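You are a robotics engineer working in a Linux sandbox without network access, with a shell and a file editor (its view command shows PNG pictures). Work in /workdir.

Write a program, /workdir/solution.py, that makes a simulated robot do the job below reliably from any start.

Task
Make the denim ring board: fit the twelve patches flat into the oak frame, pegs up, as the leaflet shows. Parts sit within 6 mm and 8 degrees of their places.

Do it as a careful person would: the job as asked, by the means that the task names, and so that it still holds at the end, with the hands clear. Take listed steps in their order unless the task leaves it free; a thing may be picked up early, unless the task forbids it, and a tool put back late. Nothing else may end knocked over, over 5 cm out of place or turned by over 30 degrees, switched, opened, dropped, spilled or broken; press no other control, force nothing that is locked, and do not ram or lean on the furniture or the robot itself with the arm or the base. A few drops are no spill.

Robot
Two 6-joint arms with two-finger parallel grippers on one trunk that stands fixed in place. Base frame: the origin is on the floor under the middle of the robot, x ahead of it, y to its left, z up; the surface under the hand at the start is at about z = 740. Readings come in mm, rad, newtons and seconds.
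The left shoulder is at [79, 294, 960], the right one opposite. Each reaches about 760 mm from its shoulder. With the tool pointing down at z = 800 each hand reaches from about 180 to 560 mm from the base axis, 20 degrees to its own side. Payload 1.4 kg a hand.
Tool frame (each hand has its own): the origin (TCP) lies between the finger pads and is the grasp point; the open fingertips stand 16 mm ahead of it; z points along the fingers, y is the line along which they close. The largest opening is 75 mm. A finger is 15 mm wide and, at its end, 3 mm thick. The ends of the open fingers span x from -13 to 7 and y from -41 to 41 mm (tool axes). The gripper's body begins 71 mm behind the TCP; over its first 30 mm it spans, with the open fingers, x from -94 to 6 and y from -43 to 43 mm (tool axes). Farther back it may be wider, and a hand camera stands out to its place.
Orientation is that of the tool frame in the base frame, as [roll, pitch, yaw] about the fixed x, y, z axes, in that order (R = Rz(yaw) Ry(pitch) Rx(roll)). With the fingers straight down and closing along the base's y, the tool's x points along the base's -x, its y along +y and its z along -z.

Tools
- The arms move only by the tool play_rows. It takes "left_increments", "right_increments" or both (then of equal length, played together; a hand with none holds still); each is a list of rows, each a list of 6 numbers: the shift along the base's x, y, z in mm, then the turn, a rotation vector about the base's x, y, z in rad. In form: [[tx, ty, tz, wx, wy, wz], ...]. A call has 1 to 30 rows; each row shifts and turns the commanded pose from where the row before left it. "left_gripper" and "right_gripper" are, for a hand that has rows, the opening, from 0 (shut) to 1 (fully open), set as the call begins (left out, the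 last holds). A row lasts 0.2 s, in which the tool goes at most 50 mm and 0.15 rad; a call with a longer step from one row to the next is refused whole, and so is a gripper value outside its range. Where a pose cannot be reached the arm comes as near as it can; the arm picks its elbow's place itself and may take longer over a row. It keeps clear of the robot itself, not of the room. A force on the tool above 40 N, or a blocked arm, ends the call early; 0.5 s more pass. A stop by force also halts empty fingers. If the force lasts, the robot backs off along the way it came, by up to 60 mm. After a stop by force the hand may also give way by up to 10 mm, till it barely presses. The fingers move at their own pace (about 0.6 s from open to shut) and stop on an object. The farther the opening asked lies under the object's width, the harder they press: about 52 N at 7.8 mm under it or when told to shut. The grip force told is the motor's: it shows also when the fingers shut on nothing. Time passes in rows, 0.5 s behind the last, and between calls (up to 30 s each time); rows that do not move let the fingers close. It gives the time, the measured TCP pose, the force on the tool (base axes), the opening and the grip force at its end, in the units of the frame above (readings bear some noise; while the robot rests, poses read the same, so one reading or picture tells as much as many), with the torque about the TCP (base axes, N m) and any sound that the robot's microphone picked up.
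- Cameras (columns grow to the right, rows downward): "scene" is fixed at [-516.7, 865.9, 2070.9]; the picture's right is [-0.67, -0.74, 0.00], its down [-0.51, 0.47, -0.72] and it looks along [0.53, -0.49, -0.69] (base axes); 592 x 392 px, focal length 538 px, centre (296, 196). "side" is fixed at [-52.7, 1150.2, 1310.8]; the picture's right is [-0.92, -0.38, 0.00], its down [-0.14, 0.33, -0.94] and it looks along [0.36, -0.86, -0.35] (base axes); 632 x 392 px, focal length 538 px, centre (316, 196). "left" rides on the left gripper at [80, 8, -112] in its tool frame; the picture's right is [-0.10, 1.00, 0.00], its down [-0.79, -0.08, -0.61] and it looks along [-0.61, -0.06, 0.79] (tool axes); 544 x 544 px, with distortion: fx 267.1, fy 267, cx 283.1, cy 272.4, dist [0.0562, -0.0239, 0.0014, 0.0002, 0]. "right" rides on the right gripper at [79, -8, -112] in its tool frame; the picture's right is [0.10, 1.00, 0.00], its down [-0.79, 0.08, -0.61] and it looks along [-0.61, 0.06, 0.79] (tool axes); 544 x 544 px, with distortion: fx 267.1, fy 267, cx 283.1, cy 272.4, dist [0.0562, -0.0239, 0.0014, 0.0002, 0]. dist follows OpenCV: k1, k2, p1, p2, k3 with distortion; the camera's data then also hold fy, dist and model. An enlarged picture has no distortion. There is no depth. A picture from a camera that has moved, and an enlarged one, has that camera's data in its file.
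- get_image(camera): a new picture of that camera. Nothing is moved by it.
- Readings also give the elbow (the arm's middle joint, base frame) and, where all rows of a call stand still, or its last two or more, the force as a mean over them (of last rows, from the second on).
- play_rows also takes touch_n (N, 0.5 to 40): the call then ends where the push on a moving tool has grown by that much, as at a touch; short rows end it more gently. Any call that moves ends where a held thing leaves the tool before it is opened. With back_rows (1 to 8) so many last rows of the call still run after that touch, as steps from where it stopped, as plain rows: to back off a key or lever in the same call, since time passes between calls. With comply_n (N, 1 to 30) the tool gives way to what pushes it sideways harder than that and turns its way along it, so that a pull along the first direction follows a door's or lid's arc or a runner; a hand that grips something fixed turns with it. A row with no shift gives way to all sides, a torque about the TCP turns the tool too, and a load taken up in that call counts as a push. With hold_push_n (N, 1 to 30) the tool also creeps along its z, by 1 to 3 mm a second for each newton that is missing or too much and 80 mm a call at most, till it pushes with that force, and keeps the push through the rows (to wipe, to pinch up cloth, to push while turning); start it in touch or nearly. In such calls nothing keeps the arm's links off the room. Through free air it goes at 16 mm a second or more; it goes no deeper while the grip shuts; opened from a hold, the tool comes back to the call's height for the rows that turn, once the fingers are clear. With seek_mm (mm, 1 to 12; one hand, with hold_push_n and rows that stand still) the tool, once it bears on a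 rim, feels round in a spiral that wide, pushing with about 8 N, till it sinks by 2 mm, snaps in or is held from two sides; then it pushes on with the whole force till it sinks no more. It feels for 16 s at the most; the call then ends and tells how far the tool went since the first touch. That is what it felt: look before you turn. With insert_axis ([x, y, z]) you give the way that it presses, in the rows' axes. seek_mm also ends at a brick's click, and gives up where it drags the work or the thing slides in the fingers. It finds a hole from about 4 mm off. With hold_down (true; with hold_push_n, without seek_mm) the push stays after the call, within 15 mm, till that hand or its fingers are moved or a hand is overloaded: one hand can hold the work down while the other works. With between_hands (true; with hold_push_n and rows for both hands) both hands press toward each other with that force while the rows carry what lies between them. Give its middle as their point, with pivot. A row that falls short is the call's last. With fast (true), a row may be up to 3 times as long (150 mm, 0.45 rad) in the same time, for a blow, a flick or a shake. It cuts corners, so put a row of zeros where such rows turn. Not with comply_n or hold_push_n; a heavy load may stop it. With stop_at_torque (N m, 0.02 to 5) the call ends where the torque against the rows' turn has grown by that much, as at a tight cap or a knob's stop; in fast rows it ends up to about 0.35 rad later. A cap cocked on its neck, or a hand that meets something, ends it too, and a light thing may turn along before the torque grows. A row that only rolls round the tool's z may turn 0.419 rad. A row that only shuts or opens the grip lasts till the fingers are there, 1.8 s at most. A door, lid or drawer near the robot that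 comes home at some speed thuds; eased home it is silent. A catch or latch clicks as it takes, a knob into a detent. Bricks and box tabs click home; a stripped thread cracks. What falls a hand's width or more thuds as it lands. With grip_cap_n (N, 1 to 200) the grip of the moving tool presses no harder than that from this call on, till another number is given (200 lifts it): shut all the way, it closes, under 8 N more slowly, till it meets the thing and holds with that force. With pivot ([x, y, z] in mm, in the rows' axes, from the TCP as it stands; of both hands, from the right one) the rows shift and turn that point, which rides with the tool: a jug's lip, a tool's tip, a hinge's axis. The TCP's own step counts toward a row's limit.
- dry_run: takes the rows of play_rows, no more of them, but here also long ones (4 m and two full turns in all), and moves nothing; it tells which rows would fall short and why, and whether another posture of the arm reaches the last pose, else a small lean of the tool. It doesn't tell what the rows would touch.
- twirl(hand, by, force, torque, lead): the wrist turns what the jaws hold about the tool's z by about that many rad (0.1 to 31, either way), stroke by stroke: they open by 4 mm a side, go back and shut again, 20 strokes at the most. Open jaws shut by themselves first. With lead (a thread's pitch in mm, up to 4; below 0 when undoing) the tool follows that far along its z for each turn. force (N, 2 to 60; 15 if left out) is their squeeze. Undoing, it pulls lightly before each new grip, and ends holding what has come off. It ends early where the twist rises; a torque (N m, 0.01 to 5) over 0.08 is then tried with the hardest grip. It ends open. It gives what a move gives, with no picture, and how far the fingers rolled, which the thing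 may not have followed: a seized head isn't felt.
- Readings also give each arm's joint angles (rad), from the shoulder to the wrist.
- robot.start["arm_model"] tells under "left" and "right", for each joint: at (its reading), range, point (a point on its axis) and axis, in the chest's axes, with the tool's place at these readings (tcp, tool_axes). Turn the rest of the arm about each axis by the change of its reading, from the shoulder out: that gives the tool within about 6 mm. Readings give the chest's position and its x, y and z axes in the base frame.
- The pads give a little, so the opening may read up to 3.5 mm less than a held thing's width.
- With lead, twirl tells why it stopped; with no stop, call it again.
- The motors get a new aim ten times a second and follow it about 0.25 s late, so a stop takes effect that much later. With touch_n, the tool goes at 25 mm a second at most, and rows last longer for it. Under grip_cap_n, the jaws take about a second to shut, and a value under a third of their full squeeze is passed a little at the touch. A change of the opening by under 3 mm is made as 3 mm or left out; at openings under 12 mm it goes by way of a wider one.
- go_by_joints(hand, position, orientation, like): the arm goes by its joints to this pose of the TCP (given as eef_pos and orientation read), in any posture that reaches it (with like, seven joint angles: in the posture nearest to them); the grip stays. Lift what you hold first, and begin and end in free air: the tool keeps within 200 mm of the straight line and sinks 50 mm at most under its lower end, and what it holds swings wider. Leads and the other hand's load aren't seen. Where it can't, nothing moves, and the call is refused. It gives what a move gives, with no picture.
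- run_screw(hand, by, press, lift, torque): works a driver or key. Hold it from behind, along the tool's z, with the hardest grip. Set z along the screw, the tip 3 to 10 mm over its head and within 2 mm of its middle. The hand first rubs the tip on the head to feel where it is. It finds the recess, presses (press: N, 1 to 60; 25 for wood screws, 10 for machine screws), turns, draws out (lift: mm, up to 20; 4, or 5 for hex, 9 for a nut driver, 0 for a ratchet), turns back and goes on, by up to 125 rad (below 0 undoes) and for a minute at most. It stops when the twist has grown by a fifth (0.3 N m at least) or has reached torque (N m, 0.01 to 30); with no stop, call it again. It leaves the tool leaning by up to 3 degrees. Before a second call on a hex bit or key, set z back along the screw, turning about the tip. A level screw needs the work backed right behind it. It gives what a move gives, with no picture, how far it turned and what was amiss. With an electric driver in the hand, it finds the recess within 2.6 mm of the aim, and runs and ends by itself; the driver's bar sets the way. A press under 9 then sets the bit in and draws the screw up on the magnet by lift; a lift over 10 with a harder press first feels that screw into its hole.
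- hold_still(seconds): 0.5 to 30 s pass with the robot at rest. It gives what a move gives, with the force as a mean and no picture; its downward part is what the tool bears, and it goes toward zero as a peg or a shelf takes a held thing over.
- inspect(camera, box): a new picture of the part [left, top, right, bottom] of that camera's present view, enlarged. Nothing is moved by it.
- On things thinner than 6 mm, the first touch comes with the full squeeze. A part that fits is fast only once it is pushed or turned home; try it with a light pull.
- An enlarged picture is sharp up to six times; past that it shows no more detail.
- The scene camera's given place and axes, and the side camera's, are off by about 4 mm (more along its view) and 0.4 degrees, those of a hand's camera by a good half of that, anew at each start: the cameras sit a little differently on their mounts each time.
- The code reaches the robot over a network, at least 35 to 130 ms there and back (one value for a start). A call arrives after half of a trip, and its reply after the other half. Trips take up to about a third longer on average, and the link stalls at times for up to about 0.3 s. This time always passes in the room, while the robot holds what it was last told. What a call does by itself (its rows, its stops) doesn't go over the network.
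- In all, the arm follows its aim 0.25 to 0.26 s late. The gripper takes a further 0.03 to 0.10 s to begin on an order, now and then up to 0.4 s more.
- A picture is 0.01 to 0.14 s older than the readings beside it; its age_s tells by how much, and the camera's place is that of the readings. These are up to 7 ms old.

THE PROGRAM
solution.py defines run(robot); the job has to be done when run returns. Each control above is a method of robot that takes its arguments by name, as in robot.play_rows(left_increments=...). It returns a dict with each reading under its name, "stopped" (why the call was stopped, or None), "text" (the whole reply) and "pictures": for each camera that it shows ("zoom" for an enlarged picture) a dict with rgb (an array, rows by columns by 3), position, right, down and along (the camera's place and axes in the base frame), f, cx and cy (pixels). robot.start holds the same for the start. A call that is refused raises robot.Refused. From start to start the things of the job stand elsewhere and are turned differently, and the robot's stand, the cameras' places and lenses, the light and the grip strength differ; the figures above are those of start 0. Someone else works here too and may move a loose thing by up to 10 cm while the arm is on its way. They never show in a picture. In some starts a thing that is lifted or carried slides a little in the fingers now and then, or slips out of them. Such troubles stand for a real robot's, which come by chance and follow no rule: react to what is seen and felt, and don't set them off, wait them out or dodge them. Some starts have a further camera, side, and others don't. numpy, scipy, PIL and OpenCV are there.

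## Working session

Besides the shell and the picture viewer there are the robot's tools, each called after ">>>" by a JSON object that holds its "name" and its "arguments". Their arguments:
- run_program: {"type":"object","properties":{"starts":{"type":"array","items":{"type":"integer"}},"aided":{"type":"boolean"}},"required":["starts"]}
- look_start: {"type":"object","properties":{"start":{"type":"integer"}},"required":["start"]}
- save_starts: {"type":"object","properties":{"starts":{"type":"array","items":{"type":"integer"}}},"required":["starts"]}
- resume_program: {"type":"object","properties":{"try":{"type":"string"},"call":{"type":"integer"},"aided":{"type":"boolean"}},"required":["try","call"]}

Start 0 reads:
t: 0.0
left_eef_pos: [341.0, 199.5, 955.9]
left_orientation: [3.138, 0.002, 3.139]
left_contact_force: [-0.4, 0.5, 0.8]
left_ft_torque: [0.01, 0.0, 0.01]
left_grip_width: 75.1
left_gripper_force: 0.1
left_joint angles: [0.302, 0.262, 0.0, 1.623, 1.255, 1.574, 0.3]
left_elbow: [143.9, 273.9, 1214.8]
right_eef_pos: [337.6, -511.6, 954.9]
right_orientation: [-3.128, 0.002, 3.14]
right_contact_force: [0.6, 0.6, -0.7]
right_ft_torque: [0.0, 0.02, -0.02]
right_grip_width: 75.1
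right_gripper_force: 0.1
right_joint angles: [-0.578, 0.431, 0.0, 1.396, 1.304, 1.583, -0.576]
right_elbow: [168.9, -371.1, 1199.9]
chest position: [-0.0, -0.1, 960.1]
chest axes: [[1.0, 0.0004, 0.0], [-0.0004, 1.0, 0.0], [0.0, 0.0, 1.0]]
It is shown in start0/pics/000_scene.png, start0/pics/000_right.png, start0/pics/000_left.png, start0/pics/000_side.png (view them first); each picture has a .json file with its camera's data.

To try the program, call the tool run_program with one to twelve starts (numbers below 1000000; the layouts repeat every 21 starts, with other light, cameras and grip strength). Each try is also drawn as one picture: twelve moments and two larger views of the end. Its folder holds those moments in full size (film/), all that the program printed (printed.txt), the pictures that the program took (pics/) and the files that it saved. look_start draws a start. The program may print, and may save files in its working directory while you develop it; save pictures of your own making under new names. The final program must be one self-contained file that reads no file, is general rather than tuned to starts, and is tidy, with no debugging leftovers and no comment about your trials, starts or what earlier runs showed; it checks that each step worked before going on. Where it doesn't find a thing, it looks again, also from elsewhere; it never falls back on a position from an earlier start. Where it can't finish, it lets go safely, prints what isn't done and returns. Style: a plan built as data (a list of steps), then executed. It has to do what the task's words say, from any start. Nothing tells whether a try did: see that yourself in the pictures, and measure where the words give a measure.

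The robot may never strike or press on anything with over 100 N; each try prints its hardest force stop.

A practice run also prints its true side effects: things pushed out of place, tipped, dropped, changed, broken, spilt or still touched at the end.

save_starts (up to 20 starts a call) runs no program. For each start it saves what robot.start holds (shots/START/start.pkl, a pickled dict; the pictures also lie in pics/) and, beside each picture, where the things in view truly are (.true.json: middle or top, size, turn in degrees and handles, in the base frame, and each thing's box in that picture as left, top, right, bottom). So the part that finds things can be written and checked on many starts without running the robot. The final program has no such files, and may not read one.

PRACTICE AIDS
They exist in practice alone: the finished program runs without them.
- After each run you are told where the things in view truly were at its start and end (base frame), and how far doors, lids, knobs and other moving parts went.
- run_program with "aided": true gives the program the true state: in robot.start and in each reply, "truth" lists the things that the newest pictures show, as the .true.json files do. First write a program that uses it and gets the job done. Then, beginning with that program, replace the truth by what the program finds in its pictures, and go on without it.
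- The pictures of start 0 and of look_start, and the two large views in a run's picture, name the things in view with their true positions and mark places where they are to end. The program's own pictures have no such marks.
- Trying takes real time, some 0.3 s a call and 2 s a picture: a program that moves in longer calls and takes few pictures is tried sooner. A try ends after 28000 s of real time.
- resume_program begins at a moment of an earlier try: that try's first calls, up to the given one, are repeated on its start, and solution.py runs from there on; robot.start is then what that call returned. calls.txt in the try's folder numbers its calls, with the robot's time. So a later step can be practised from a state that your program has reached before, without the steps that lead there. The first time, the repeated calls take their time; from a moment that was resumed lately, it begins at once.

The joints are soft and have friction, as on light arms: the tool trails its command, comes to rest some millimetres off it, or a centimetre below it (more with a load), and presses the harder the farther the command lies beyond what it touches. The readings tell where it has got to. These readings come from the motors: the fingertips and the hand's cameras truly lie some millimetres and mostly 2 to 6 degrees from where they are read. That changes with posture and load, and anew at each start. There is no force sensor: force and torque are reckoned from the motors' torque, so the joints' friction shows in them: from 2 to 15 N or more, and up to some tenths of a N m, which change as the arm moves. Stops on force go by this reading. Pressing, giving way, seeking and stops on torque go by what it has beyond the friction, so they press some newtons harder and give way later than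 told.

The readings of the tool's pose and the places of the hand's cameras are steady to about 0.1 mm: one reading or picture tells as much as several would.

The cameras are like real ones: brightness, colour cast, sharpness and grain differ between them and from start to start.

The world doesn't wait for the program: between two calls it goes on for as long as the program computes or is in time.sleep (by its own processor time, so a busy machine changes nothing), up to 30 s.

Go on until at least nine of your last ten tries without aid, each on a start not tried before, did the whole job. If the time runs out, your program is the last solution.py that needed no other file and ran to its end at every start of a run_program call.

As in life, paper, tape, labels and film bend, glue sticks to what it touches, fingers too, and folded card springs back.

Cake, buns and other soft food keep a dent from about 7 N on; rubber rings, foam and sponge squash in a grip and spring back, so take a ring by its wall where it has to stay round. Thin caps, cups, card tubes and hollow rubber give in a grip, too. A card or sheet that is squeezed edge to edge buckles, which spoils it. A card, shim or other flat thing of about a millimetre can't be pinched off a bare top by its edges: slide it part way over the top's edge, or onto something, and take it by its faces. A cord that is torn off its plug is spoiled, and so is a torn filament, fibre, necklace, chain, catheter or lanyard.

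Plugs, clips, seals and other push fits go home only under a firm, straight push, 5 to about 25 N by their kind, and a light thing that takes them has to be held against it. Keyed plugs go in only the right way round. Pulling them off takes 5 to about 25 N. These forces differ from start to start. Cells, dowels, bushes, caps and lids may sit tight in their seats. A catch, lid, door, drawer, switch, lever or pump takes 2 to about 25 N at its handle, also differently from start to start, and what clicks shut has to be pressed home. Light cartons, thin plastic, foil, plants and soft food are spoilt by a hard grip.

```bash
cd /workdir; ls -laR . | head -50; for f in start0/pics/*.json; do echo $f; cat $f; echo; done; nproc; free -g; python3 -c "import cv2, scipy, numpy; print(cv2.__version__, scipy.__version__, numpy.__version__)"
```

```text
.:
total 16
drwxr-xr-x  4 agent agent 4096 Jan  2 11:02 .
drwxr-xr-x 22 root  root  4096 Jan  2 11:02 ..
drwxr-xr-x  2 agent agent 4096 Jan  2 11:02 pics
drwxr-xr-x  3 agent agent 4096 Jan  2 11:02 start0

./pics:
total 8
drwxr-xr-x 2 agent agent 4096 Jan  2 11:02 .
drwxr-xr-x 4 agent agent 4096 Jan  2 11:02 ..

./start0:
total 12
drwxr-xr-x 3 agent agent 4096 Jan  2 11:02 .
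drwxr-xr-x 4 agent agent 4096 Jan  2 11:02 ..
drwxr-xr-x 2 agent agent 4096 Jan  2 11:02 pics

./start0/pics:
total 1416
drwxr-xr-x 2 agent agent   4096 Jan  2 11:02 .
drwxr-xr-x 3 agent agent   4096 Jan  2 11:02 ..
-rw-r--r-- 1 agent agent    274 Jan  1  1970 000_left.json
-rw-r--r-- 1 agent agent 354906 Jan  1  1970 000_left.png
-rw-r--r-- 1 agent agent    275 Jan  1  1970 000_right.json
-rw-r--r-- 1 agent agent 381306 Jan  1  1970 000_right.png
-rw-r--r-- 1 agent agent    198 Jan  1  1970 000_scene.json
-rw-r--r-- 1 agent agent 314598 Jan  1  1970 000_scene.png
-rw-r--r-- 1 agent agent    196 Jan  1  1970 000_side.json
-rw-r--r-- 1 agent agent 368119 Jan  1  1970 000_side.png
start0/pics/000_left.json
{"position": [261.4, 206.7, 1067.9], "right": [0.0978, 0.9952, 0.0037], "down": [0.7861, -0.0796, 0.6129], "along": [0.6102, -0.057, -0.7901], "f": 267.1, "cx": 283.1, "cy": 272.4, "fy": 267.0, "dist": [0.0562, -0.0239, 0.0014, 0.0002, 0], "model": "radial", "age_s": 0.039}
start0/pics/000_right.json
{"position": [257.9, -518.9, 1066.7], "right": [-0.096, 0.9953, -0.0143], "down": [0.7868, 0.0847, 0.6114], "along": [0.6097, 0.0474, -0.7912], "f": 267.1, "cx": 283.1, "cy": 272.4, "fy": 267.0, "dist": [0.0562, -0.0239, 0.0014, 0.0002, 0], "model": "radial", "age_s": 0.038}
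start0/pics/000_scene.json
{"position": [-516.7, 865.9, 2070.9], "right": [-0.6743, -0.7384, 0.0], "down": [-0.5112, 0.4668, -0.7217], "along": [0.5329, -0.4866, -0.6922], "f": 538.5, "cx": 296.0, "cy": 196.0, "age_s": 0.055}
start0/pics/000_side.json
{"position": [-52.7, 1150.2, 1310.8], "right": [-0.9235, -0.3837, 0.0], "down": [-0.1351, 0.3251, -0.936], "along": [0.3591, -0.8644, -0.352], "f": 538.5, "cx": 316.0, "cy": 196.0, "age_s": 0.096}
2
               total        used        free      shared  buff/cache   available
Mem:               3           0           3           0           0           3
Swap:              0           0           0
4.12.0 1.16.1 2.3.5
```

View /workdir/start0/pics/000_scene.png

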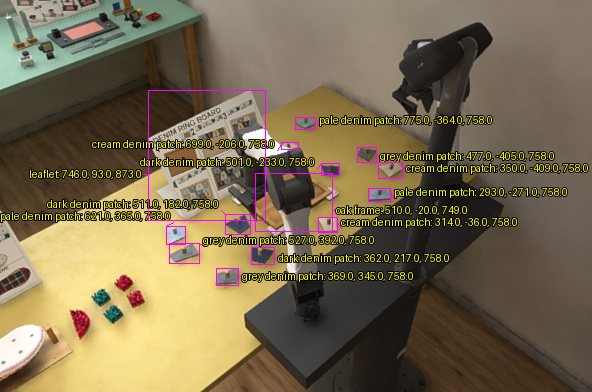

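View /workdir/start0/pics/000_right.png

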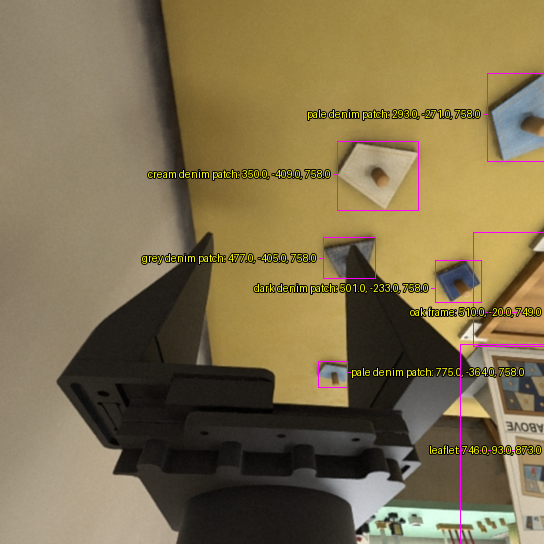

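View /workdir/start0/pics/000_left.png

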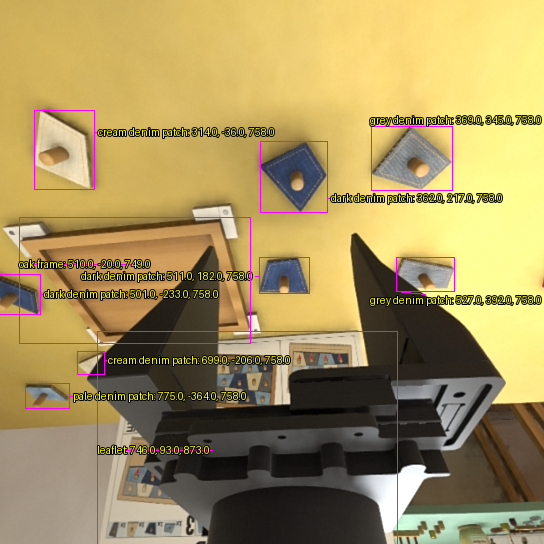

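View /workdir/start0/pics/000_side.png

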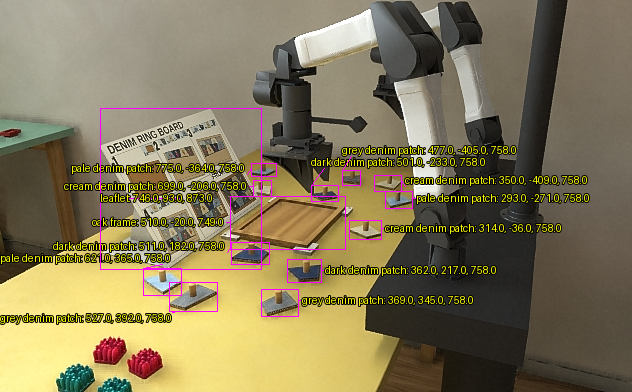

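>>> {"name": "save_starts", "arguments": {"starts": [0,1,2,3,4,5,6,7,8,9,10,11,12,13,14,15,16,17,18,19]}}

```text
shots/0: start.pkl, pics/000_scene.true.json, pics/000_right.true.json, pics/000_left.true.json, pics/000_side.true.json
shots/1: start.pkl, pics/000_scene.true.json, pics/000_right.true.json, pics/000_left.true.json, pics/000_side.true.json
shots/2: start.pkl, pics/000_scene.true.json, pics/000_right.true.json, pics/000_left.true.json, pics/000_side.true.json
shots/3: start.pkl, pics/000_scene.true.json, pics/000_right.true.json, pics/000_left.true.json, pics/000_side.true.json
shots/4: start.pkl, pics/000_scene.true.json, pics/000_right.true.json, pics/000_left.true.json, pics/000_side.true.json
shots/5: start.pkl, pics/000_scene.true.json, pics/000_right.true.json, pics/000_left.true.json, pics/000_side.true.json
shots/6: start.pkl, pics/000_scene.true.json, pics/000_right.true.json, pics/000_left.true.json, pics/000_side.true.json
shots/7: start.pkl, pics/000_scene.true.json, pics/000_right.true.json, pics/000_left.true.json, pics/000_side.true.json
shots/8: start.pkl, pics/000_scene.true.json, pics/000_right.true.json, pics/000_left.true.json, pics/000_side.true.json
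shots/9: start.pkl, pics/000_scene.true.json, pics/000_right.true.json, pics/000_left.true.json, pics/000_side.true.json
shots/10: start.pkl, pics/000_scene.true.json, pics/000_right.true.json, pics/000_left.true.json, pics/000_side.true.json
shots/11: start.pkl, pics/000_scene.true.json, pics/000_right.true.json, pics/000_left.true.json, pics/000_side.true.json
shots/12: start.pkl, pics/000_scene.true.json, pics/000_right.true.json, pics/000_left.true.json, pics/000_side.true.json
shots/13: start.pkl, pics/000_scene.true.json, pics/000_right.true.json, pics/000_left.true.json, pics/000_side.true.json
shots/14: start.pkl, pics/000_scene.true.json, pics/000_right.true.json, pics/000_left.true.json, pics/000_side.true.json
shots/15: start.pkl, pics/000_scene.true.json, pics/000_right.true.json, pics/000_left.true.json, pics/000_side.true.json
shots/16: start.pkl, pics/000_scene.true.json, pics/000_right.true.json, pics/000_left.true.json, pics/000_side.true.json
shots/17: start.pkl, pics/000_scene.true.json, pics/000_right.true.json, pics/000_left.true.json, pics/000_side.true.json
shots/18: start.pkl, pics/000_scene.true.json, pics/000_right.true.json, pics/000_left.true.json, pics/000_side.true.json
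shots/19: start.pkl, pics/000_scene.true.json, pics/000_right.true.json, pics/000_left.true.json, pics/000_side.true.json
```

```bash
cd /workdir; ls shots/0 shots/0/pics; cat shots/0/pics/000_scene.true.json; echo; cat shots/0/pics/000_left.true.json; python3 -c "
import pickle
s=pickle.load(open('shots/0/start.pkl','rb'))
for k,v in s.items():
    if k=='pictures':
        for c,p in v.items(): print(c,{kk:(vv if kk!='rgb' else vv.shape) for kk,vv in p.items()})
    else: print(k, repr(v))
"
```

```text
shots/0:
pics
start.pkl

shots/0/pics:
000_left.json
000_left.png
000_left.true.json
000_right.json
000_right.png
000_right.true.json
000_scene.json
000_scene.png
000_scene.true.json
000_side.json
000_side.png
000_side.true.json
{"time_s": 0.0, "things": [{"name": "dark denim patch", "centre": [501.0, -233.0, 758.0], "size": [69.0, 47.0, 37.0], "yaw": 42.0, "tilt": 0, "foot_top_z": [740.0, 777.0], "box": [321, 163, 339, 175]}, {"name": "pale denim patch", "centre": [621.0, 365.0, 758.0], "size": [77.0, 54.0, 37.0], "yaw": -27.0, "tilt": 0, "foot_top_z": [740.0, 777.0], "box": [166, 226, 185, 244]}, {"name": "grey denim patch", "centre": [477.0, -405.0, 758.0], "size": [71.0, 58.0, 37.0], "yaw": -71.0, "tilt": 0, "foot_top_z": [740.0, 777.0], "box": [357, 147, 376, 162]}, {"name": "cream denim patch", "centre": [314.0, -36.0, 758.0], "size": [57.0, 63.0, 37.0], "yaw": -130.0, "tilt": 0, "foot_top_z": [740.0, 777.0], "box": [318, 217, 337, 232]}, {"name": "grey denim patch", "centre": [527.0, 392.0, 758.0], "size": [53.0, 84.0, 37.0], "yaw": 173.0, "tilt": 0, "foot_top_z": [740.0, 777.0], "box": [169, 243, 199, 263]}, {"name": "cream denim patch", "centre": [350.0, -409.0, 758.0], "size": [69.0, 76.0, 37.0], "yaw": 163.0, "tilt": 0, "foot_top_z": [740.0, 777.0], "box":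 [378, 162, 402, 178]}, {"name": "dark denim patch", "centre": [511.0, 182.0, 758.0], "size": [79.0, 67.0, 37.0], "yaw": -94.0, "tilt": 0, "foot_top_z": [740.0, 777.0], "box": [225, 214, 250, 234]}, {"name": "pale denim patch", "centre": [293.0, -271.0, 758.0], "size": [77.0, 56.0, 37.0], "yaw": -133.0, "tilt": 0, "foot_top_z": [740.0, 777.0], "box": [368, 188, 390, 201]}, {"name": "pale denim patch", "centre": [775.0, -364.0, 758.0], "size": [67.0, 52.0, 37.0], "yaw": 80.0, "tilt": 0, "foot_top_z": [740.0, 777.0], "box": [295, 117, 315, 129]}, {"name": "dark denim patch", "centre": [362.0, 217.0, 758.0], "size": [75.0, 56.0, 37.0], "yaw": -145.0, "tilt": 0, "foot_top_z": [740.0, 777.0], "box": [251, 247, 274, 264]}, {"name": "cream denim patch", "centre": [699.0, -206.0, 758.0], "size": [79.0, 62.0, 37.0], "yaw": -173.0, "tilt": 0, "foot_top_z": [740.0, 777.0], "box": [281, 142, 298, 149]}, {"name": "grey denim patch", "centre": [369.0, 345.0, 758.0], "size": [57.0, 65.0, 37.0], "yaw": 141.0, "tilt": 0, "foot_top_z": [740.0, 777.0], "box": [216, 268, 238, 285]}, {"name": "oak frame", "centre": [510.0, -20.0, 749.0], "size": [264.0, 208.0, 18.0], "yaw": -90.0, "tilt": 0, "foot_top_z": [740.0, 758.0], "box": [255, 173, 332, 231]}, {"name": "leaflet", "centre": [746.0, 93.0, 873.0], "size": [420.0, 193.0, 265.0], "yaw": -90.0, "tilt": 0, "foot_top_z": [740.0, 1005.0], "box": [148, 90, 265, 220]}]}
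{"time_s": 0.0, "things": [{"name": "dark denim patch", "centre": [501.0, -233.0, 758.0], "size": [69.0, 47.0, 37.0], "yaw": 42.0, "tilt": 0, "foot_top_z": [740.0, 777.0], "box": [-10, 274, 40, 314]}, {"name": "pale denim patch", "centre": [621.0, 365.0, 758.0], "size": [77.0, 54.0, 37.0], "yaw": -27.0, "tilt": 0, "foot_top_z": [740.0, 777.0]}, {"name": "grey denim patch", "centre": [477.0, -405.0, 758.0], "size": [71.0, 58.0, 37.0], "yaw": -71.0, "tilt": 0, "foot_top_z": [740.0, 777.0]}, {"name": "cream denim patch", "centre": [314.0, -36.0, 758.0], "size": [57.0, 63.0, 37.0], "yaw": -130.0, "tilt": 0, "foot_top_z": [740.0, 777.0], "box": [34, 110, 94, 189]}, {"name": "grey denim patch", "centre": [527.0, 392.0, 758.0], "size": [53.0, 84.0, 37.0], "yaw": 173.0, "tilt": 0, "foot_top_z": [740.0, 777.0], "box": [396, 257, 454, 291]}, {"name": "cream denim patch", "centre": [350.0, -409.0, 758.0], "size": [69.0, 76.0, 37.0], "yaw": 163.0, "tilt": 0, "foot_top_z": [740.0, 777.0]}, {"name": "dark denim patch", "centre": [511.0, 182.0, 758.0], "size": [79.0, 67.0, 37.0], "yaw": -94.0, "tilt": 0, "foot_top_z": [740.0, 777.0], "box": [259, 257, 309, 293]}, {"name": "pale denim patch", "centre": [293.0, -271.0, 758.0], "size": [77.0, 56.0, 37.0], "yaw": -133.0, "tilt": 0, "foot_top_z": [740.0, 777.0]}, {"name": "pale denim patch", "centre": [775.0, -364.0, 758.0], "size": [67.0, 52.0, 37.0], "yaw": 80.0, "tilt": 0, "foot_top_z": [740.0, 777.0], "box": [25, 383, 69, 408]}, {"name": "dark denim patch", "centre": [362.0, 217.0, 758.0], "size": [75.0, 56.0, 37.0], "yaw": -145.0, "tilt": 0, "foot_top_z": [740.0, 777.0], "box": [260, 141, 327, 212]}, {"name": "cream denim patch", "centre": [699.0, -206.0, 758.0], "size": [79.0, 62.0, 37.0], "yaw": -173.0, "tilt": 0, "foot_top_z": [740.0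, 777.0], "box": [77, 351, 104, 374]}, {"name": "grey denim patch", "centre": [369.0, 345.0, 758.0], "size": [57.0, 65.0, 37.0], "yaw": 141.0, "tilt": 0, "foot_top_z": [740.0, 777.0], "box": [371, 126, 452, 190]}, {"name": "oak frame", "centre": [510.0, -20.0, 749.0], "size": [264.0, 208.0, 18.0], "yaw": -90.0, "tilt": 0, "foot_top_z": [740.0, 758.0], "box": [19, 217, 250, 343]}, {"name": "leaflet", "centre": [746.0, 93.0, 873.0], "size": [420.0, 193.0, 265.0], "yaw": -90.0, "tilt": 0, "foot_top_z": [740.0, 1005.0], "box": [97, 331, 397, 566]}]}stopped None
text 't: 0.0\nleft_eef_pos: [341.0, 199.5, 955.9]\nleft_orientation: [3.138, 0.002, 3.139]\nleft_contact_force: [-0.4, 0.5, 0.8]\nleft_ft_torque: [0.01, 0.0, 0.01]\nleft_grip_width: 75.1\nleft_gripper_force: 0.1\nleft_joint angles: [0.302, 0.262, 0.0, 1.623, 1.255, 1.574, 0.3]\nleft_elbow: [143.9, 273.9, 1214.8]\nright_eef_pos: [337.6, -511.6, 954.9]\nright_orientation: [-3.128, 0.002, 3.14]\nright_contact_force: [0.6, 0.6, -0.7]\nright_ft_torque: [0.0, 0.02, -0.02]\nright_grip_width: 75.1\nright_gripper_force: 0.1\nright_joint angles: [-0.578, 0.431, 0.0, 1.396, 1.304, 1.583, -0.576]\nright_elbow: [168.9, -371.1, 1199.9]\nchest position: [-0.0, -0.1, 960.1]\nchest axes: [[1.0, 0.0004, 0.0], [-0.0004, 1.0, 0.0], [0.0, 0.0, 1.0]]'
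t 0.0
left_eef_pos [341.0, 199.5, 955.9]
left_orientation [3.138, 0.002, 3.139]
left_contact_force [-0.4, 0.5, 0.8]
left_ft_torque [0.01, 0.0, 0.01]
left_grip_width 75.1
left_gripper_force 0.1
left_joint angles [0.302, 0.262, 0.0, 1.623, 1.255, 1.574, 0.3]
left_elbow [143.9, 273.9, 1214.8]
right_eef_pos [337.6, -511.6, 954.9]
right_orientation [-3.128, 0.002, 3.14]
right_contact_force [0.6, 0.6, -0.7]
right_ft_torque [0.0, 0.02, -0.02]
right_grip_width 75.1
right_gripper_force 0.1
right_joint angles [-0.578, 0.431, 0.0, 1.396, 1.304, 1.583, -0.576]
right_elbow [168.9, -371.1, 1199.9]
chest position [-0.0, -0.1, 960.1]
chest axes [[1.0, 0.0004, 0.0], [-0.0004, 1.0, 0.0], [0.0, 0.0, 1.0]]
scene {'position': array([-516.7,  865.9, 2070.9]), 'right': array([-0.6743, -0.7384,  0.    ]), 'down': array([-0.5112,  0.4668, -0.7217]), 'along': array([ 0.5329, -0.4866, -0.6922]), 'f': 538.5, 'cx': 296.0, 'cy': 196.0, 'age_s': 0.055, 'rgb': (392, 592, 3)}
right {'position': array([ 257.9, -518.9, 1066.7]), 'right': array([-0.096 ,  0.9953, -0.0143]), 'down': array([0.7868, 0.0847, 0.6114]), 'along': array([ 0.6097,  0.0474, -0.7912]), 'f': 267.1, 'cx': 283.1, 'cy': 272.4, 'fy': 267.0, 'dist': array([ 0.0562, -0.0239,  0.0014,  0.0002,  0.    ]), 'model': 'radial', 'age_s': 0.038, 'rgb': (544, 544, 3)}
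left {'position': array([ 261.4,  206.7, 1067.9]), 'right': array([0.0978, 0.9952, 0.0037]), 'down': array([ 0.7861, -0.0796,  0.6129]), 'along': array([ 0.6102, -0.057 , -0.7901]), 'f': 267.1, 'cx': 283.1, 'cy': 272.4, 'fy': 267.0, 'dist': array([ 0.0562, -0.0239,  0.0014,  0.0002,  0.    ]), 'model': 'radial', 'age_s': 0.039, 'rgb': (544, 544, 3)}
side {'position': array([ -52.7, 1150.2, 1310.8]), 'right': array([-0.9235, -0.3837,  0.    ]), 'down': array([-0.1351,  0.3251, -0.936 ]), 'along': array([ 0.3591, -0.8644, -0.352 ]), 'f': 538.5, 'cx': 316.0, 'cy': 196.0, 'age_s': 0.096, 'rgb': (392, 632, 3)}
arm_model {'left': {'at': [0.30229, 0.2618, 0.0, 1.62316, 1.25524, 1.57464, 0.30089], 'range': [[-2.58309, 3.01942], [-1.53589, 2.05949], [0.0, 0.0], [0.03491, 3.05433], [-1.53589, 1.53589], [0.03491, 3.10669], [-2.05949, 2.05949]], 'point': [[60.0, 300.0, -40.9], [79.1, 294.0, 0.0], [79.1, 294.0, 0.0], [144.3, 273.7, 255.0], [384.5, 198.8, 236.3], [422.3, 187.0, 162.4], [384.7, 198.9, 127.0]], 'axis': [[0.0, 0.0, -1.0], [0.2977, 0.9547, 0.0], [0.0, 0.0, 0.0], [0.2977, 0.9547, 0.0], [0.2977, 0.9547, 0.0], [0.9547, -0.2977, 0.0014], [-0.0025, -0.0032, 1.0]], 'slides': [False, False, False, False, False, False, False], 'tcp': [341.0, 199.4, -4.1], 'tool_axes': [[-1.0, 0.0013, -0.0025], [0.0013, 1.0, 0.0032], [0.0025, 0.0032, -1.0]]}, 'right': {'at': [-0.57788, 0.43197, 0.0, 1.39644, 1.30394, 1.58214, -0.57578], 'range': [[-2.58309, 3.01942], [-1.53589, 2.05949], [0.0, 0.0], [0.03491, 3.05433], [-1.53589, 1.53589], [0.03491, 3.10669], [-2.05949, 2.05949]], 'point': [[60.0, -300.0, -40.9], [76.8, -310.9, 0.0], [76.8, -310.9, 0.0], [169.3, -371.3, 239.8], [380.6, -509.0, 235.4], [414.2, -531.0, 161.7], [381.2, -509.9, 126.1]], 'axis': [[0.0, 0.0, 1.0], [0.5462, 0.8376, 0.0],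 [0.0, 0.0, 0.0], [0.5462, 0.8376, 0.0], [0.5462, 0.8376, 0.0], [-0.8376, 0.5462, -0.0093], [0.0015, -0.0146, -0.9999]], 'slides': [False, False, False, False, False, False, False], 'tcp': [337.4, -511.8, -5.0], 'tool_axes': [[-1.0, 0.002, -0.0016], [0.0021, 0.9999, -0.0146], [0.0015, -0.0146, -0.9999]]}}
```

```bash
cd /workdir; mkdir -p tmp; python3 -c "
import pickle, numpy as np, cv2
from PIL import Image
for cam in ['scene','side','left','right']:
    ims=[]
    for i in range(20):
        s=pickle.load(open(f'shots/{i}/start.pkl','rb'))
        if cam in s['pictures']:
            im=s['pictures'][cam]['rgb'].copy()
            cv2.putText(im,str(i),(5,25),0,1,(255,0,0),2)
            ims.append(im)
    print(cam,len(ims),set(i.shape for i in ims))
    H=max(i.shape[0] for i in ims); W=max(i.shape[1] for i in ims)
    for j in range(0,len(ims),9):
        M=np.zeros((3*H,3*W,3),np.uint8)
        for k,im in enumerate(ims[j:j+9]):
            M[(k//3)*H:(k//3)*H+im.shape[0],(k%3)*W:(k%3)*W+im.shape[1]]=im
        Image.fromarray(M).save(f'tmp/{cam}_{j//9}.png')
"
python3 - <<'E'
import json,pickle
for i in range(20):
    t=json.load(open(f'/workdir/shots/{i}/pics/000_scene.true.json'))
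    s=pickle.load(open(f'/workdir/shots/{i}/start.pkl','rb'))
    print(i, s['left_eef_pos'], s['right_eef_pos'], s['chest position'], list(s['pictures']), s['pictures']['scene']['position'])
    for th in t['things']:
        if 'patch' not in th['name']: print('    ',th['name'],th['centre'],th['size'],th['yaw'])
    print('    ',[(th['name'][0],int(th['centre'][0]),int(th['centre'][1]),int(th['size'][0]),int(th['size'][1])) for th in t['things'] if 'patch' in th['name']])
E
```

```text
scene 20 {(392, 592, 3)}
side 20 {(392, 632, 3)}
left 20 {(544, 544, 3)}
right 20 {(544, 544, 3)}
0 [341.0, 199.5, 955.9] [337.6, -511.6, 954.9] [-0.0, -0.1, 960.1] ['scene', 'right', 'left', 'side'] [-516.7  865.9 2070.9]
     oak frame [510.0, -20.0, 749.0] [264.0, 208.0, 18.0] -90.0
     leaflet [746.0, 93.0, 873.0] [420.0, 193.0, 265.0] -90.0
     [('d', 501, -233, 69, 47), ('p', 621, 365, 77, 54), ('g', 477, -405, 71, 58), ('c', 314, -36, 57, 63), ('g', 527, 392, 53, 84), ('c', 350, -409, 69, 76), ('d', 511, 182, 79, 67), ('p', 293, -271, 77, 56), ('p', 775, -364, 67, 52), ('d', 362, 217, 75, 56), ('c', 699, -206, 79, 62), ('g', 369, 345, 57, 65)]
1 [348.0, 184.6, 956.4] [268.1, -458.4, 982.7] [-0.0, 0.1, 960.0] ['scene', 'right', 'left', 'side'] [1388.3  573.2 1590.4]
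     red square mop pad [480.0, 495.0, 753.0] [40.0, 40.0, 26.0] -100.0
     oak frame [510.0, -120.0, 749.0] [264.0, 208.0, 18.0] -90.0
     red square mop pad [555.0, 492.0, 753.0] [40.0, 40.0, 26.0] -76.0
     [('d', 544, -309, 69, 47), ('p', 659, 107, 77, 54), ('g', 579, -421, 71, 58), ('c', 445, 82, 57, 63), ('g', 752, 239, 53, 84), ('c', 473, -477, 69, 76), ('d', 551, 145, 79, 67), ('p', 310, -401, 77, 56), ('p', 427, -346, 67, 52), ('d', 548, 278, 75, 56), ('c', 720, -449, 79, 62), ('g', 332, 101, 57, 65)]
2 [312.6, 277.9, 1010.8] [271.7, -9.9, 955.9] [0.1, -0.1, 960.2] ['scene', 'right', 'left', 'side'] [1224.   255.6 1519.7]
     oak frame [510.0, 80.0, 749.0] [264.0, 208.0, 18.0] -90.0
     [('d', 412, -149, 69, 47), ('p', 574, 484, 77, 54), ('g', 639, -333, 71, 58), ('c', 364, 345, 57, 63), ('g', 678, 428, 53, 84), ('c', 297, -306, 69, 76), ('d', 570, 275, 79, 67), ('p', 294, 61, 77, 56), ('p', 798, -245, 67, 52), ('d', 553, 378, 75, 56), ('c', 634, -188, 79, 62), ('g', 382, 449, 57, 65)]
3 [244.5, 483.4, 983.4] [277.3, -439.4, 995.0] [0.1, 0.0, 960.1] ['scene', 'right', 'left', 'side'] [  11.3  397.4 1733.3]
     red square mop pad [480.0, 545.0, 753.0] [40.0, 40.0, 26.0] -100.0
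     teal square mop pad [477.0, 620.0, 753.0] [40.0, 40.0, 26.0] -82.0
     red square mop pad [555.0, 542.0, 753.0] [40.0, 40.0, 26.0] -76.0
     teal square mop pad [553.0, 618.0, 753.0] [40.0, 40.0, 26.0] -85.0
     [('d', 292, -216, 69, 47), ('p', 661, 140, 77, 54), ('g', 464, -390, 71, 58), ('c', 382, 155, 57, 63), ('g', 646, 237, 53, 84), ('c', 336, -512, 69, 76), ('d', 542, 128, 79, 67), ('p', 722, -366, 77, 56), ('p', 570, -339, 67, 52), ('d', 507, 244, 75, 56), ('c', 428, -283, 79, 62), ('g', 573, 348, 57, 65)]
4 [251.1, 471.1, 1016.7] [270.3, -450.0, 1000.4] [-0.2, 0.0, 959.9] ['scene', 'right', 'left', 'side'] [-400.   724.5 1758.8]
     red square mop pad [480.0, 495.0, 753.0] [40.0, 40.0, 26.0] -100.0
     teal square mop pad [477.0, 570.0, 753.0] [40.0, 40.0, 26.0] -82.0
     red square mop pad [555.0, 492.0, 753.0] [40.0, 40.0, 26.0] -76.0
     teal square mop pad [553.0, 568.0, 753.0] [40.0, 40.0, 26.0] -85.0
     [('d', 511, -310, 69, 47), ('p', 663, 110, 77, 54), ('g', 475, -475, 71, 58), ('c', 388, 138, 57, 63), ('g', 585, 268, 53, 84), ('c', 301, -493, 69, 76), ('d', 542, 154, 79, 67), ('p', 301, -292, 77, 56), ('p', 642, -585, 67, 52), ('d', 482, 277, 75, 56), ('c', 633, -377, 79, 62), ('g', 401, 241, 57, 65)]
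5 [300.7, 254.1, 988.1] [299.2, -399.7, 1000.9] [0.1, -0.0, 960.1] ['scene', 'right', 'left', 'side'] [ 593.5  887.4 1410.2]
     oak frame [510.0, 80.0, 749.0] [264.0, 208.0, 18.0] -90.0
     [('d', 611, -386, 69, 47), ('p', 633, 308, 77, 54), ('g', 534, -131, 71, 58), ('c', 260, 218, 57, 63), ('g', 757, 387, 53, 84), ('c', 333, -316, 69, 76), ('d', 501, 320, 79, 67), ('p', 373, -176, 77, 56), ('p', 443, -317, 67, 52), ('d', 477, 457, 75, 56), ('c', 641, -167, 79, 62), ('g', 241, 318, 57, 65)]
6 [350.3, 344.2, 956.2] [305.2, -386.1, 953.2] [0.1, 0.1, 960.2] ['scene', 'right', 'left', 'side'] [-129.5 1186.  2184.3]
     oak frame [510.0, 80.0, 749.0] [264.0, 208.0, 18.0] -90.0
     red square mop pad [480.0, 695.0, 753.0] [40.0, 40.0, 26.0] -100.0
     [('d', 512, -146, 69, 47), ('p', 674, 291, 77, 54), ('g', 561, -275, 71, 58), ('c', 336, 207, 57, 63), ('g', 718, 483, 53, 84), ('c', 445, -299, 69, 76), ('d', 557, 277, 79, 67), ('p', 262, -224, 77, 56), ('p', 753, -317, 67, 52), ('d', 585, 471, 75, 56), ('c', 658, -157, 79, 62), ('g', 368, 483, 57, 65)]
7 [310.6, 122.2, 956.6] [327.4, -522.6, 955.6] [0.0, 0.2, 960.0] ['scene', 'right', 'left', 'side'] [1020.2  242.8 1642.1]
     oak frame [510.0, -120.0, 749.0] [264.0, 208.0, 18.0] -90.0
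     [('d', 400, -314, 69, 47), ('p', 680, 154, 77, 54), ('g', 674, -283, 71, 58), ('c', 567, 143, 57, 63), ('g', 794, 193, 53, 84), ('c', 483, -434, 69, 76), ('d', 512, 298, 79, 67), ('p', 339, -147, 77, 56), ('p', 566, -614, 67, 52), ('d', 291, 0, 75, 56), ('c', 611, -413, 79, 62), ('g', 360, 311, 57, 65)]
8 [342.4, 261.8, 980.2] [267.9, -52.4, 955.3] [-0.1, 0.1, 959.9] ['scene', 'right', 'left', 'side'] [1137.3  419.6 1547.7]
     oak frame [510.0, -20.0, 749.0] [264.0, 208.0, 18.0] -90.0
     red square mop pad [480.0, 595.0, 753.0] [40.0, 40.0, 26.0] -100.0
     [('d', 638, -449, 69, 47), ('p', 658, 198, 77, 54), ('g', 648, -274, 71, 58), ('c', 403, 200, 57, 63), ('g', 689, 359, 53, 84), ('c', 512, -246, 69, 76), ('d', 525, 306, 79, 67), ('p', 313, -48, 77, 56), ('p', 435, -376, 67, 52), ('d', 494, 474, 75, 56), ('c', 363, -271, 79, 62), ('g', 296, 357, 57, 65)]
9 [315.5, 238.7, 1009.5] [269.2, -21.3, 955.3] [-0.2, -0.1, 960.1] ['scene', 'right', 'left', 'side'] [1297.1 -115.6 1490.7]
     oak frame [510.0, -20.0, 749.0] [264.0, 208.0, 18.0] -90.0
     [('d', 251, -224, 69, 47), ('p', 520, 337, 77, 54), ('g', 579, -370, 71, 58), ('c', 648, 350, 57, 63), ('g', 671, 250, 53, 84), ('c', 406, -436, 69, 76), ('d', 491, 192, 79, 67), ('p', 501, -248, 77, 56), ('p', 657, -502, 67, 52), ('d', 501, 469, 75, 56), ('c', 717, -340, 79, 62), ('g', 315, 248, 57, 65)]
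10 [344.7, 329.1, 955.3] [309.9, -372.0, 953.3] [-0.0, 0.0, 960.1] ['scene', 'right', 'left', 'side'] [1178.5  257.4 1482.7]
     oak frame [510.0, 30.0, 749.0] [264.0, 208.0, 18.0] -90.0
     red square mop pad [480.0, 645.0, 753.0] [40.0, 40.0, 26.0] -100.0
     red square mop pad [555.0, 642.0, 753.0] [40.0, 40.0, 26.0] -76.0
     [('d', 308, -75, 69, 47), ('p', 667, 45, 77, 54), ('g', 651, -337, 71, 58), ('c', 261, 377, 57, 63), ('g', 593, 347, 53, 84), ('c', 286, -377, 69, 76), ('d', 308, 38, 79, 67), ('p', 406, -265, 77, 56), ('p', 535, -417, 67, 52), ('d', 454, 419, 75, 56), ('c', 542, -191, 79, 62), ('g', 730, 402, 57, 65)]
11 [283.4, 275.5, 997.9] [297.9, -404.8, 954.1] [0.1, -0.0, 959.9] ['scene', 'right', 'left', 'side'] [1387.9  258.7 1797. ]
     oak frame [510.0, 30.0, 749.0] [264.0, 208.0, 18.0] -90.0
     [('d', 557, -221, 69, 47), ('p', 729, 326, 77, 54), ('g', 646, -326, 71, 58), ('c', 292, 87, 57, 63), ('g', 473, 361, 53, 84), ('c', 346, -348, 69, 76), ('d', 496, 226, 79, 67), ('p', 275, -161, 77, 56), ('p', 657, -167, 67, 52), ('d', 417, 491, 75, 56), ('c', 447, -221, 79, 62), ('g', 605, 443, 57, 65)]
12 [295.1, 157.4, 983.8] [280.3, -433.8, 1000.6] [-0.0, -0.1, 960.0] ['scene', 'right', 'left', 'side'] [ 836.8 -514.5 1644.1]
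     oak frame [560.0, -70.0, 749.0] [264.0, 208.0, 18.0] -90.0
     [('d', 409, -170, 69, 47), ('p', 359, -29, 77, 54), ('g', 564, -347, 71, 58), ('c', 304, 95, 57, 63), ('g', 432, 348, 53, 84), ('c', 313, -236, 69, 76), ('d', 527, 190, 79, 67), ('p', 456, -307, 77, 56), ('p', 474, -448, 67, 52), ('d', 740, 291, 75, 56), ('c', 667, -301, 79, 62), ('g', 642, 201, 57, 65)]
13 [284.2, 175.3, 998.5] [271.5, -447.4, 1014.6] [0.1, 0.1, 960.1] ['scene', 'right', 'left', 'side'] [-612.   932.9 2018.1]
     oak frame [560.0, -70.0, 749.0] [264.0, 208.0, 18.0] -90.0
     [('d', 549, -296, 69, 47), ('p', 344, 105, 77, 54), ('g', 594, -457, 71, 58), ('c', 357, -56, 57, 63), ('g', 569, 212, 53, 84), ('c', 451, -411, 69, 76), ('d', 432, 269, 79, 67), ('p', 318, -233, 77, 56), ('p', 762, -497, 67, 52), ('d', 620, 329, 75, 56), ('c', 760, -339, 79, 62), ('g', 456, 403, 57, 65)]
14 [256.5, 94.4, 1011.1] [304.8, -135.0, 995.1] [0.0, -0.1, 959.9] ['scene', 'right', 'left', 'side'] [1164.2 -245.3 1517.1]
     oak frame [510.0, -70.0, 749.0] [264.0, 208.0, 18.0] -90.0
     [('d', 310, -392, 69, 47), ('p', 587, 265, 77, 54), ('g', 435, -368, 71, 58), ('c', 669, 6, 57, 63), ('g', 650, 383, 53, 84), ('c', 547, -402, 69, 76), ('d', 484, 143, 79, 67), ('p', 315, -241, 77, 56), ('p', 692, -376, 67, 52), ('d', 467, 259, 75, 56), ('c', 552, -294, 79, 62), ('g', 409, 363, 57, 65)]
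15 [282.9, 569.0, 957.1] [289.6, -426.1, 955.0] [-0.2, 0.2, 960.1] ['scene', 'right', 'left', 'side'] [1217.4 -312.7 1626.9]
     red square mop pad [480.0, 595.0, 753.0] [40.0, 40.0, 26.0] -100.0
     teal square mop pad [477.0, 670.0, 753.0] [40.0, 40.0, 26.0] -82.0
     red square mop pad [555.0, 592.0, 753.0] [40.0, 40.0, 26.0] -76.0
     teal square mop pad [553.0, 668.0, 753.0] [40.0, 40.0, 26.0] -85.0
     [('d', 510, -214, 69, 47), ('p', 610, 264, 77, 54), ('g', 442, -448, 71, 58), ('c', 341, 182, 57, 63), ('g', 794, 289, 53, 84), ('c', 543, -326, 69, 76), ('d', 490, 197, 79, 67), ('p', 415, -327, 77, 56), ('p', 670, -522, 67, 52), ('d', 502, 281, 75, 56), ('c', 642, -254, 79, 62), ('g', 628, 425, 57, 65)]
16 [311.5, 240.5, 1014.9] [271.5, -16.1, 956.2] [0.2, 0.1, 960.0] ['scene', 'right', 'left', 'side'] [ 845.9  701.7 1516.5]
     oak frame [510.0, -70.0, 749.0] [264.0, 208.0, 18.0] -90.0
     red square mop pad [480.0, 545.0, 753.0] [40.0, 40.0, 26.0] -100.0
     [('d', 330, -29, 69, 47), ('p', 521, 248, 77, 54), ('g', 479, -522, 71, 58), ('c', 374, 173, 57, 63), ('g', 642, 233, 53, 84), ('c', 483, -383, 69, 76), ('d', 677, 411, 79, 67), ('p', 593, -414, 77, 56), ('p', 689, -486, 67, 52), ('d', 510, 361, 75, 56), ('c', 606, -304, 79, 62), ('g', 401, 360, 57, 65)]
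17 [276.9, 279.9, 1029.0] [303.3, -390.7, 951.1] [0.2, 0.2, 959.8] ['scene', 'right', 'left', 'side'] [ 965.6  575.5 1548.1]
     [('d', 534, -212, 69, 47), ('p', 675, 245, 77, 54), ('g', 402, -302, 71, 58), ('c', 524, 265, 57, 63), ('g', 730, 411, 53, 84), ('c', 466, -426, 69, 76), ('d', 556, 401, 79, 67), ('p', 350, -124, 77, 56), ('p', 784, -340, 67, 52), ('d', 369, 375, 75, 56), ('c', 664, -216, 79, 62), ('g', 288, 127, 57, 65)]
18 [236.4, 489.9, 989.2] [282.7, -430.8, 953.8] [0.1, 0.2, 959.8] ['scene', 'right', 'left', 'side'] [  73.8  462.  1727.4]
     red square mop pad [480.0, 595.0, 753.0] [40.0, 40.0, 26.0] -100.0
     teal square mop pad [477.0, 670.0, 753.0] [40.0, 40.0, 26.0] -82.0
     red square mop pad [555.0, 592.0, 753.0] [40.0, 40.0, 26.0] -76.0
     teal square mop pad [553.0, 668.0, 753.0] [40.0, 40.0, 26.0] -85.0
     [('d', 490, -281, 69, 47), ('p', 690, 265, 77, 54), ('g', 306, -189, 71, 58), ('c', 301, 101, 57, 63), ('g', 719, 399, 53, 84), ('c', 288, -377, 69, 76), ('d', 521, 217, 79, 67), ('p', 627, -388, 77, 56), ('p', 336, -474, 67, 52), ('d', 550, 331, 75, 56), ('c', 594, -246, 79, 62), ('g', 420, 398, 57, 65)]
19 [321.5, 529.0, 955.6] [317.2, -99.8, 955.8] [-0.2, -0.0, 960.0] ['scene', 'right', 'left', 'side'] [ 979.8  400.8 1667.2]
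     red square mop pad [480.0, 595.0, 753.0] [40.0, 40.0, 26.0] -100.0
     teal square mop pad [477.0, 670.0, 753.0] [40.0, 40.0, 26.0] -82.0
     oak frame [510.0, -20.0, 749.0] [264.0, 208.0, 18.0] -90.0
     red square mop pad [555.0, 592.0, 753.0] [40.0, 40.0, 26.0] -76.0
     [('d', 503, -444, 69, 47), ('p', 561, 202, 77, 54), ('g', 440, -273, 71, 58), ('c', 336, -16, 57, 63), ('g', 783, 315, 53, 84), ('c', 314, -351, 69, 76), ('d', 330, 245, 79, 67), ('p', 296, -208, 77, 56), ('p', 759, -299, 67, 52), ('d', 681, 297, 75, 56), ('c', 588, -240, 79, 62), ('g', 516, 417, 57, 65)]
```

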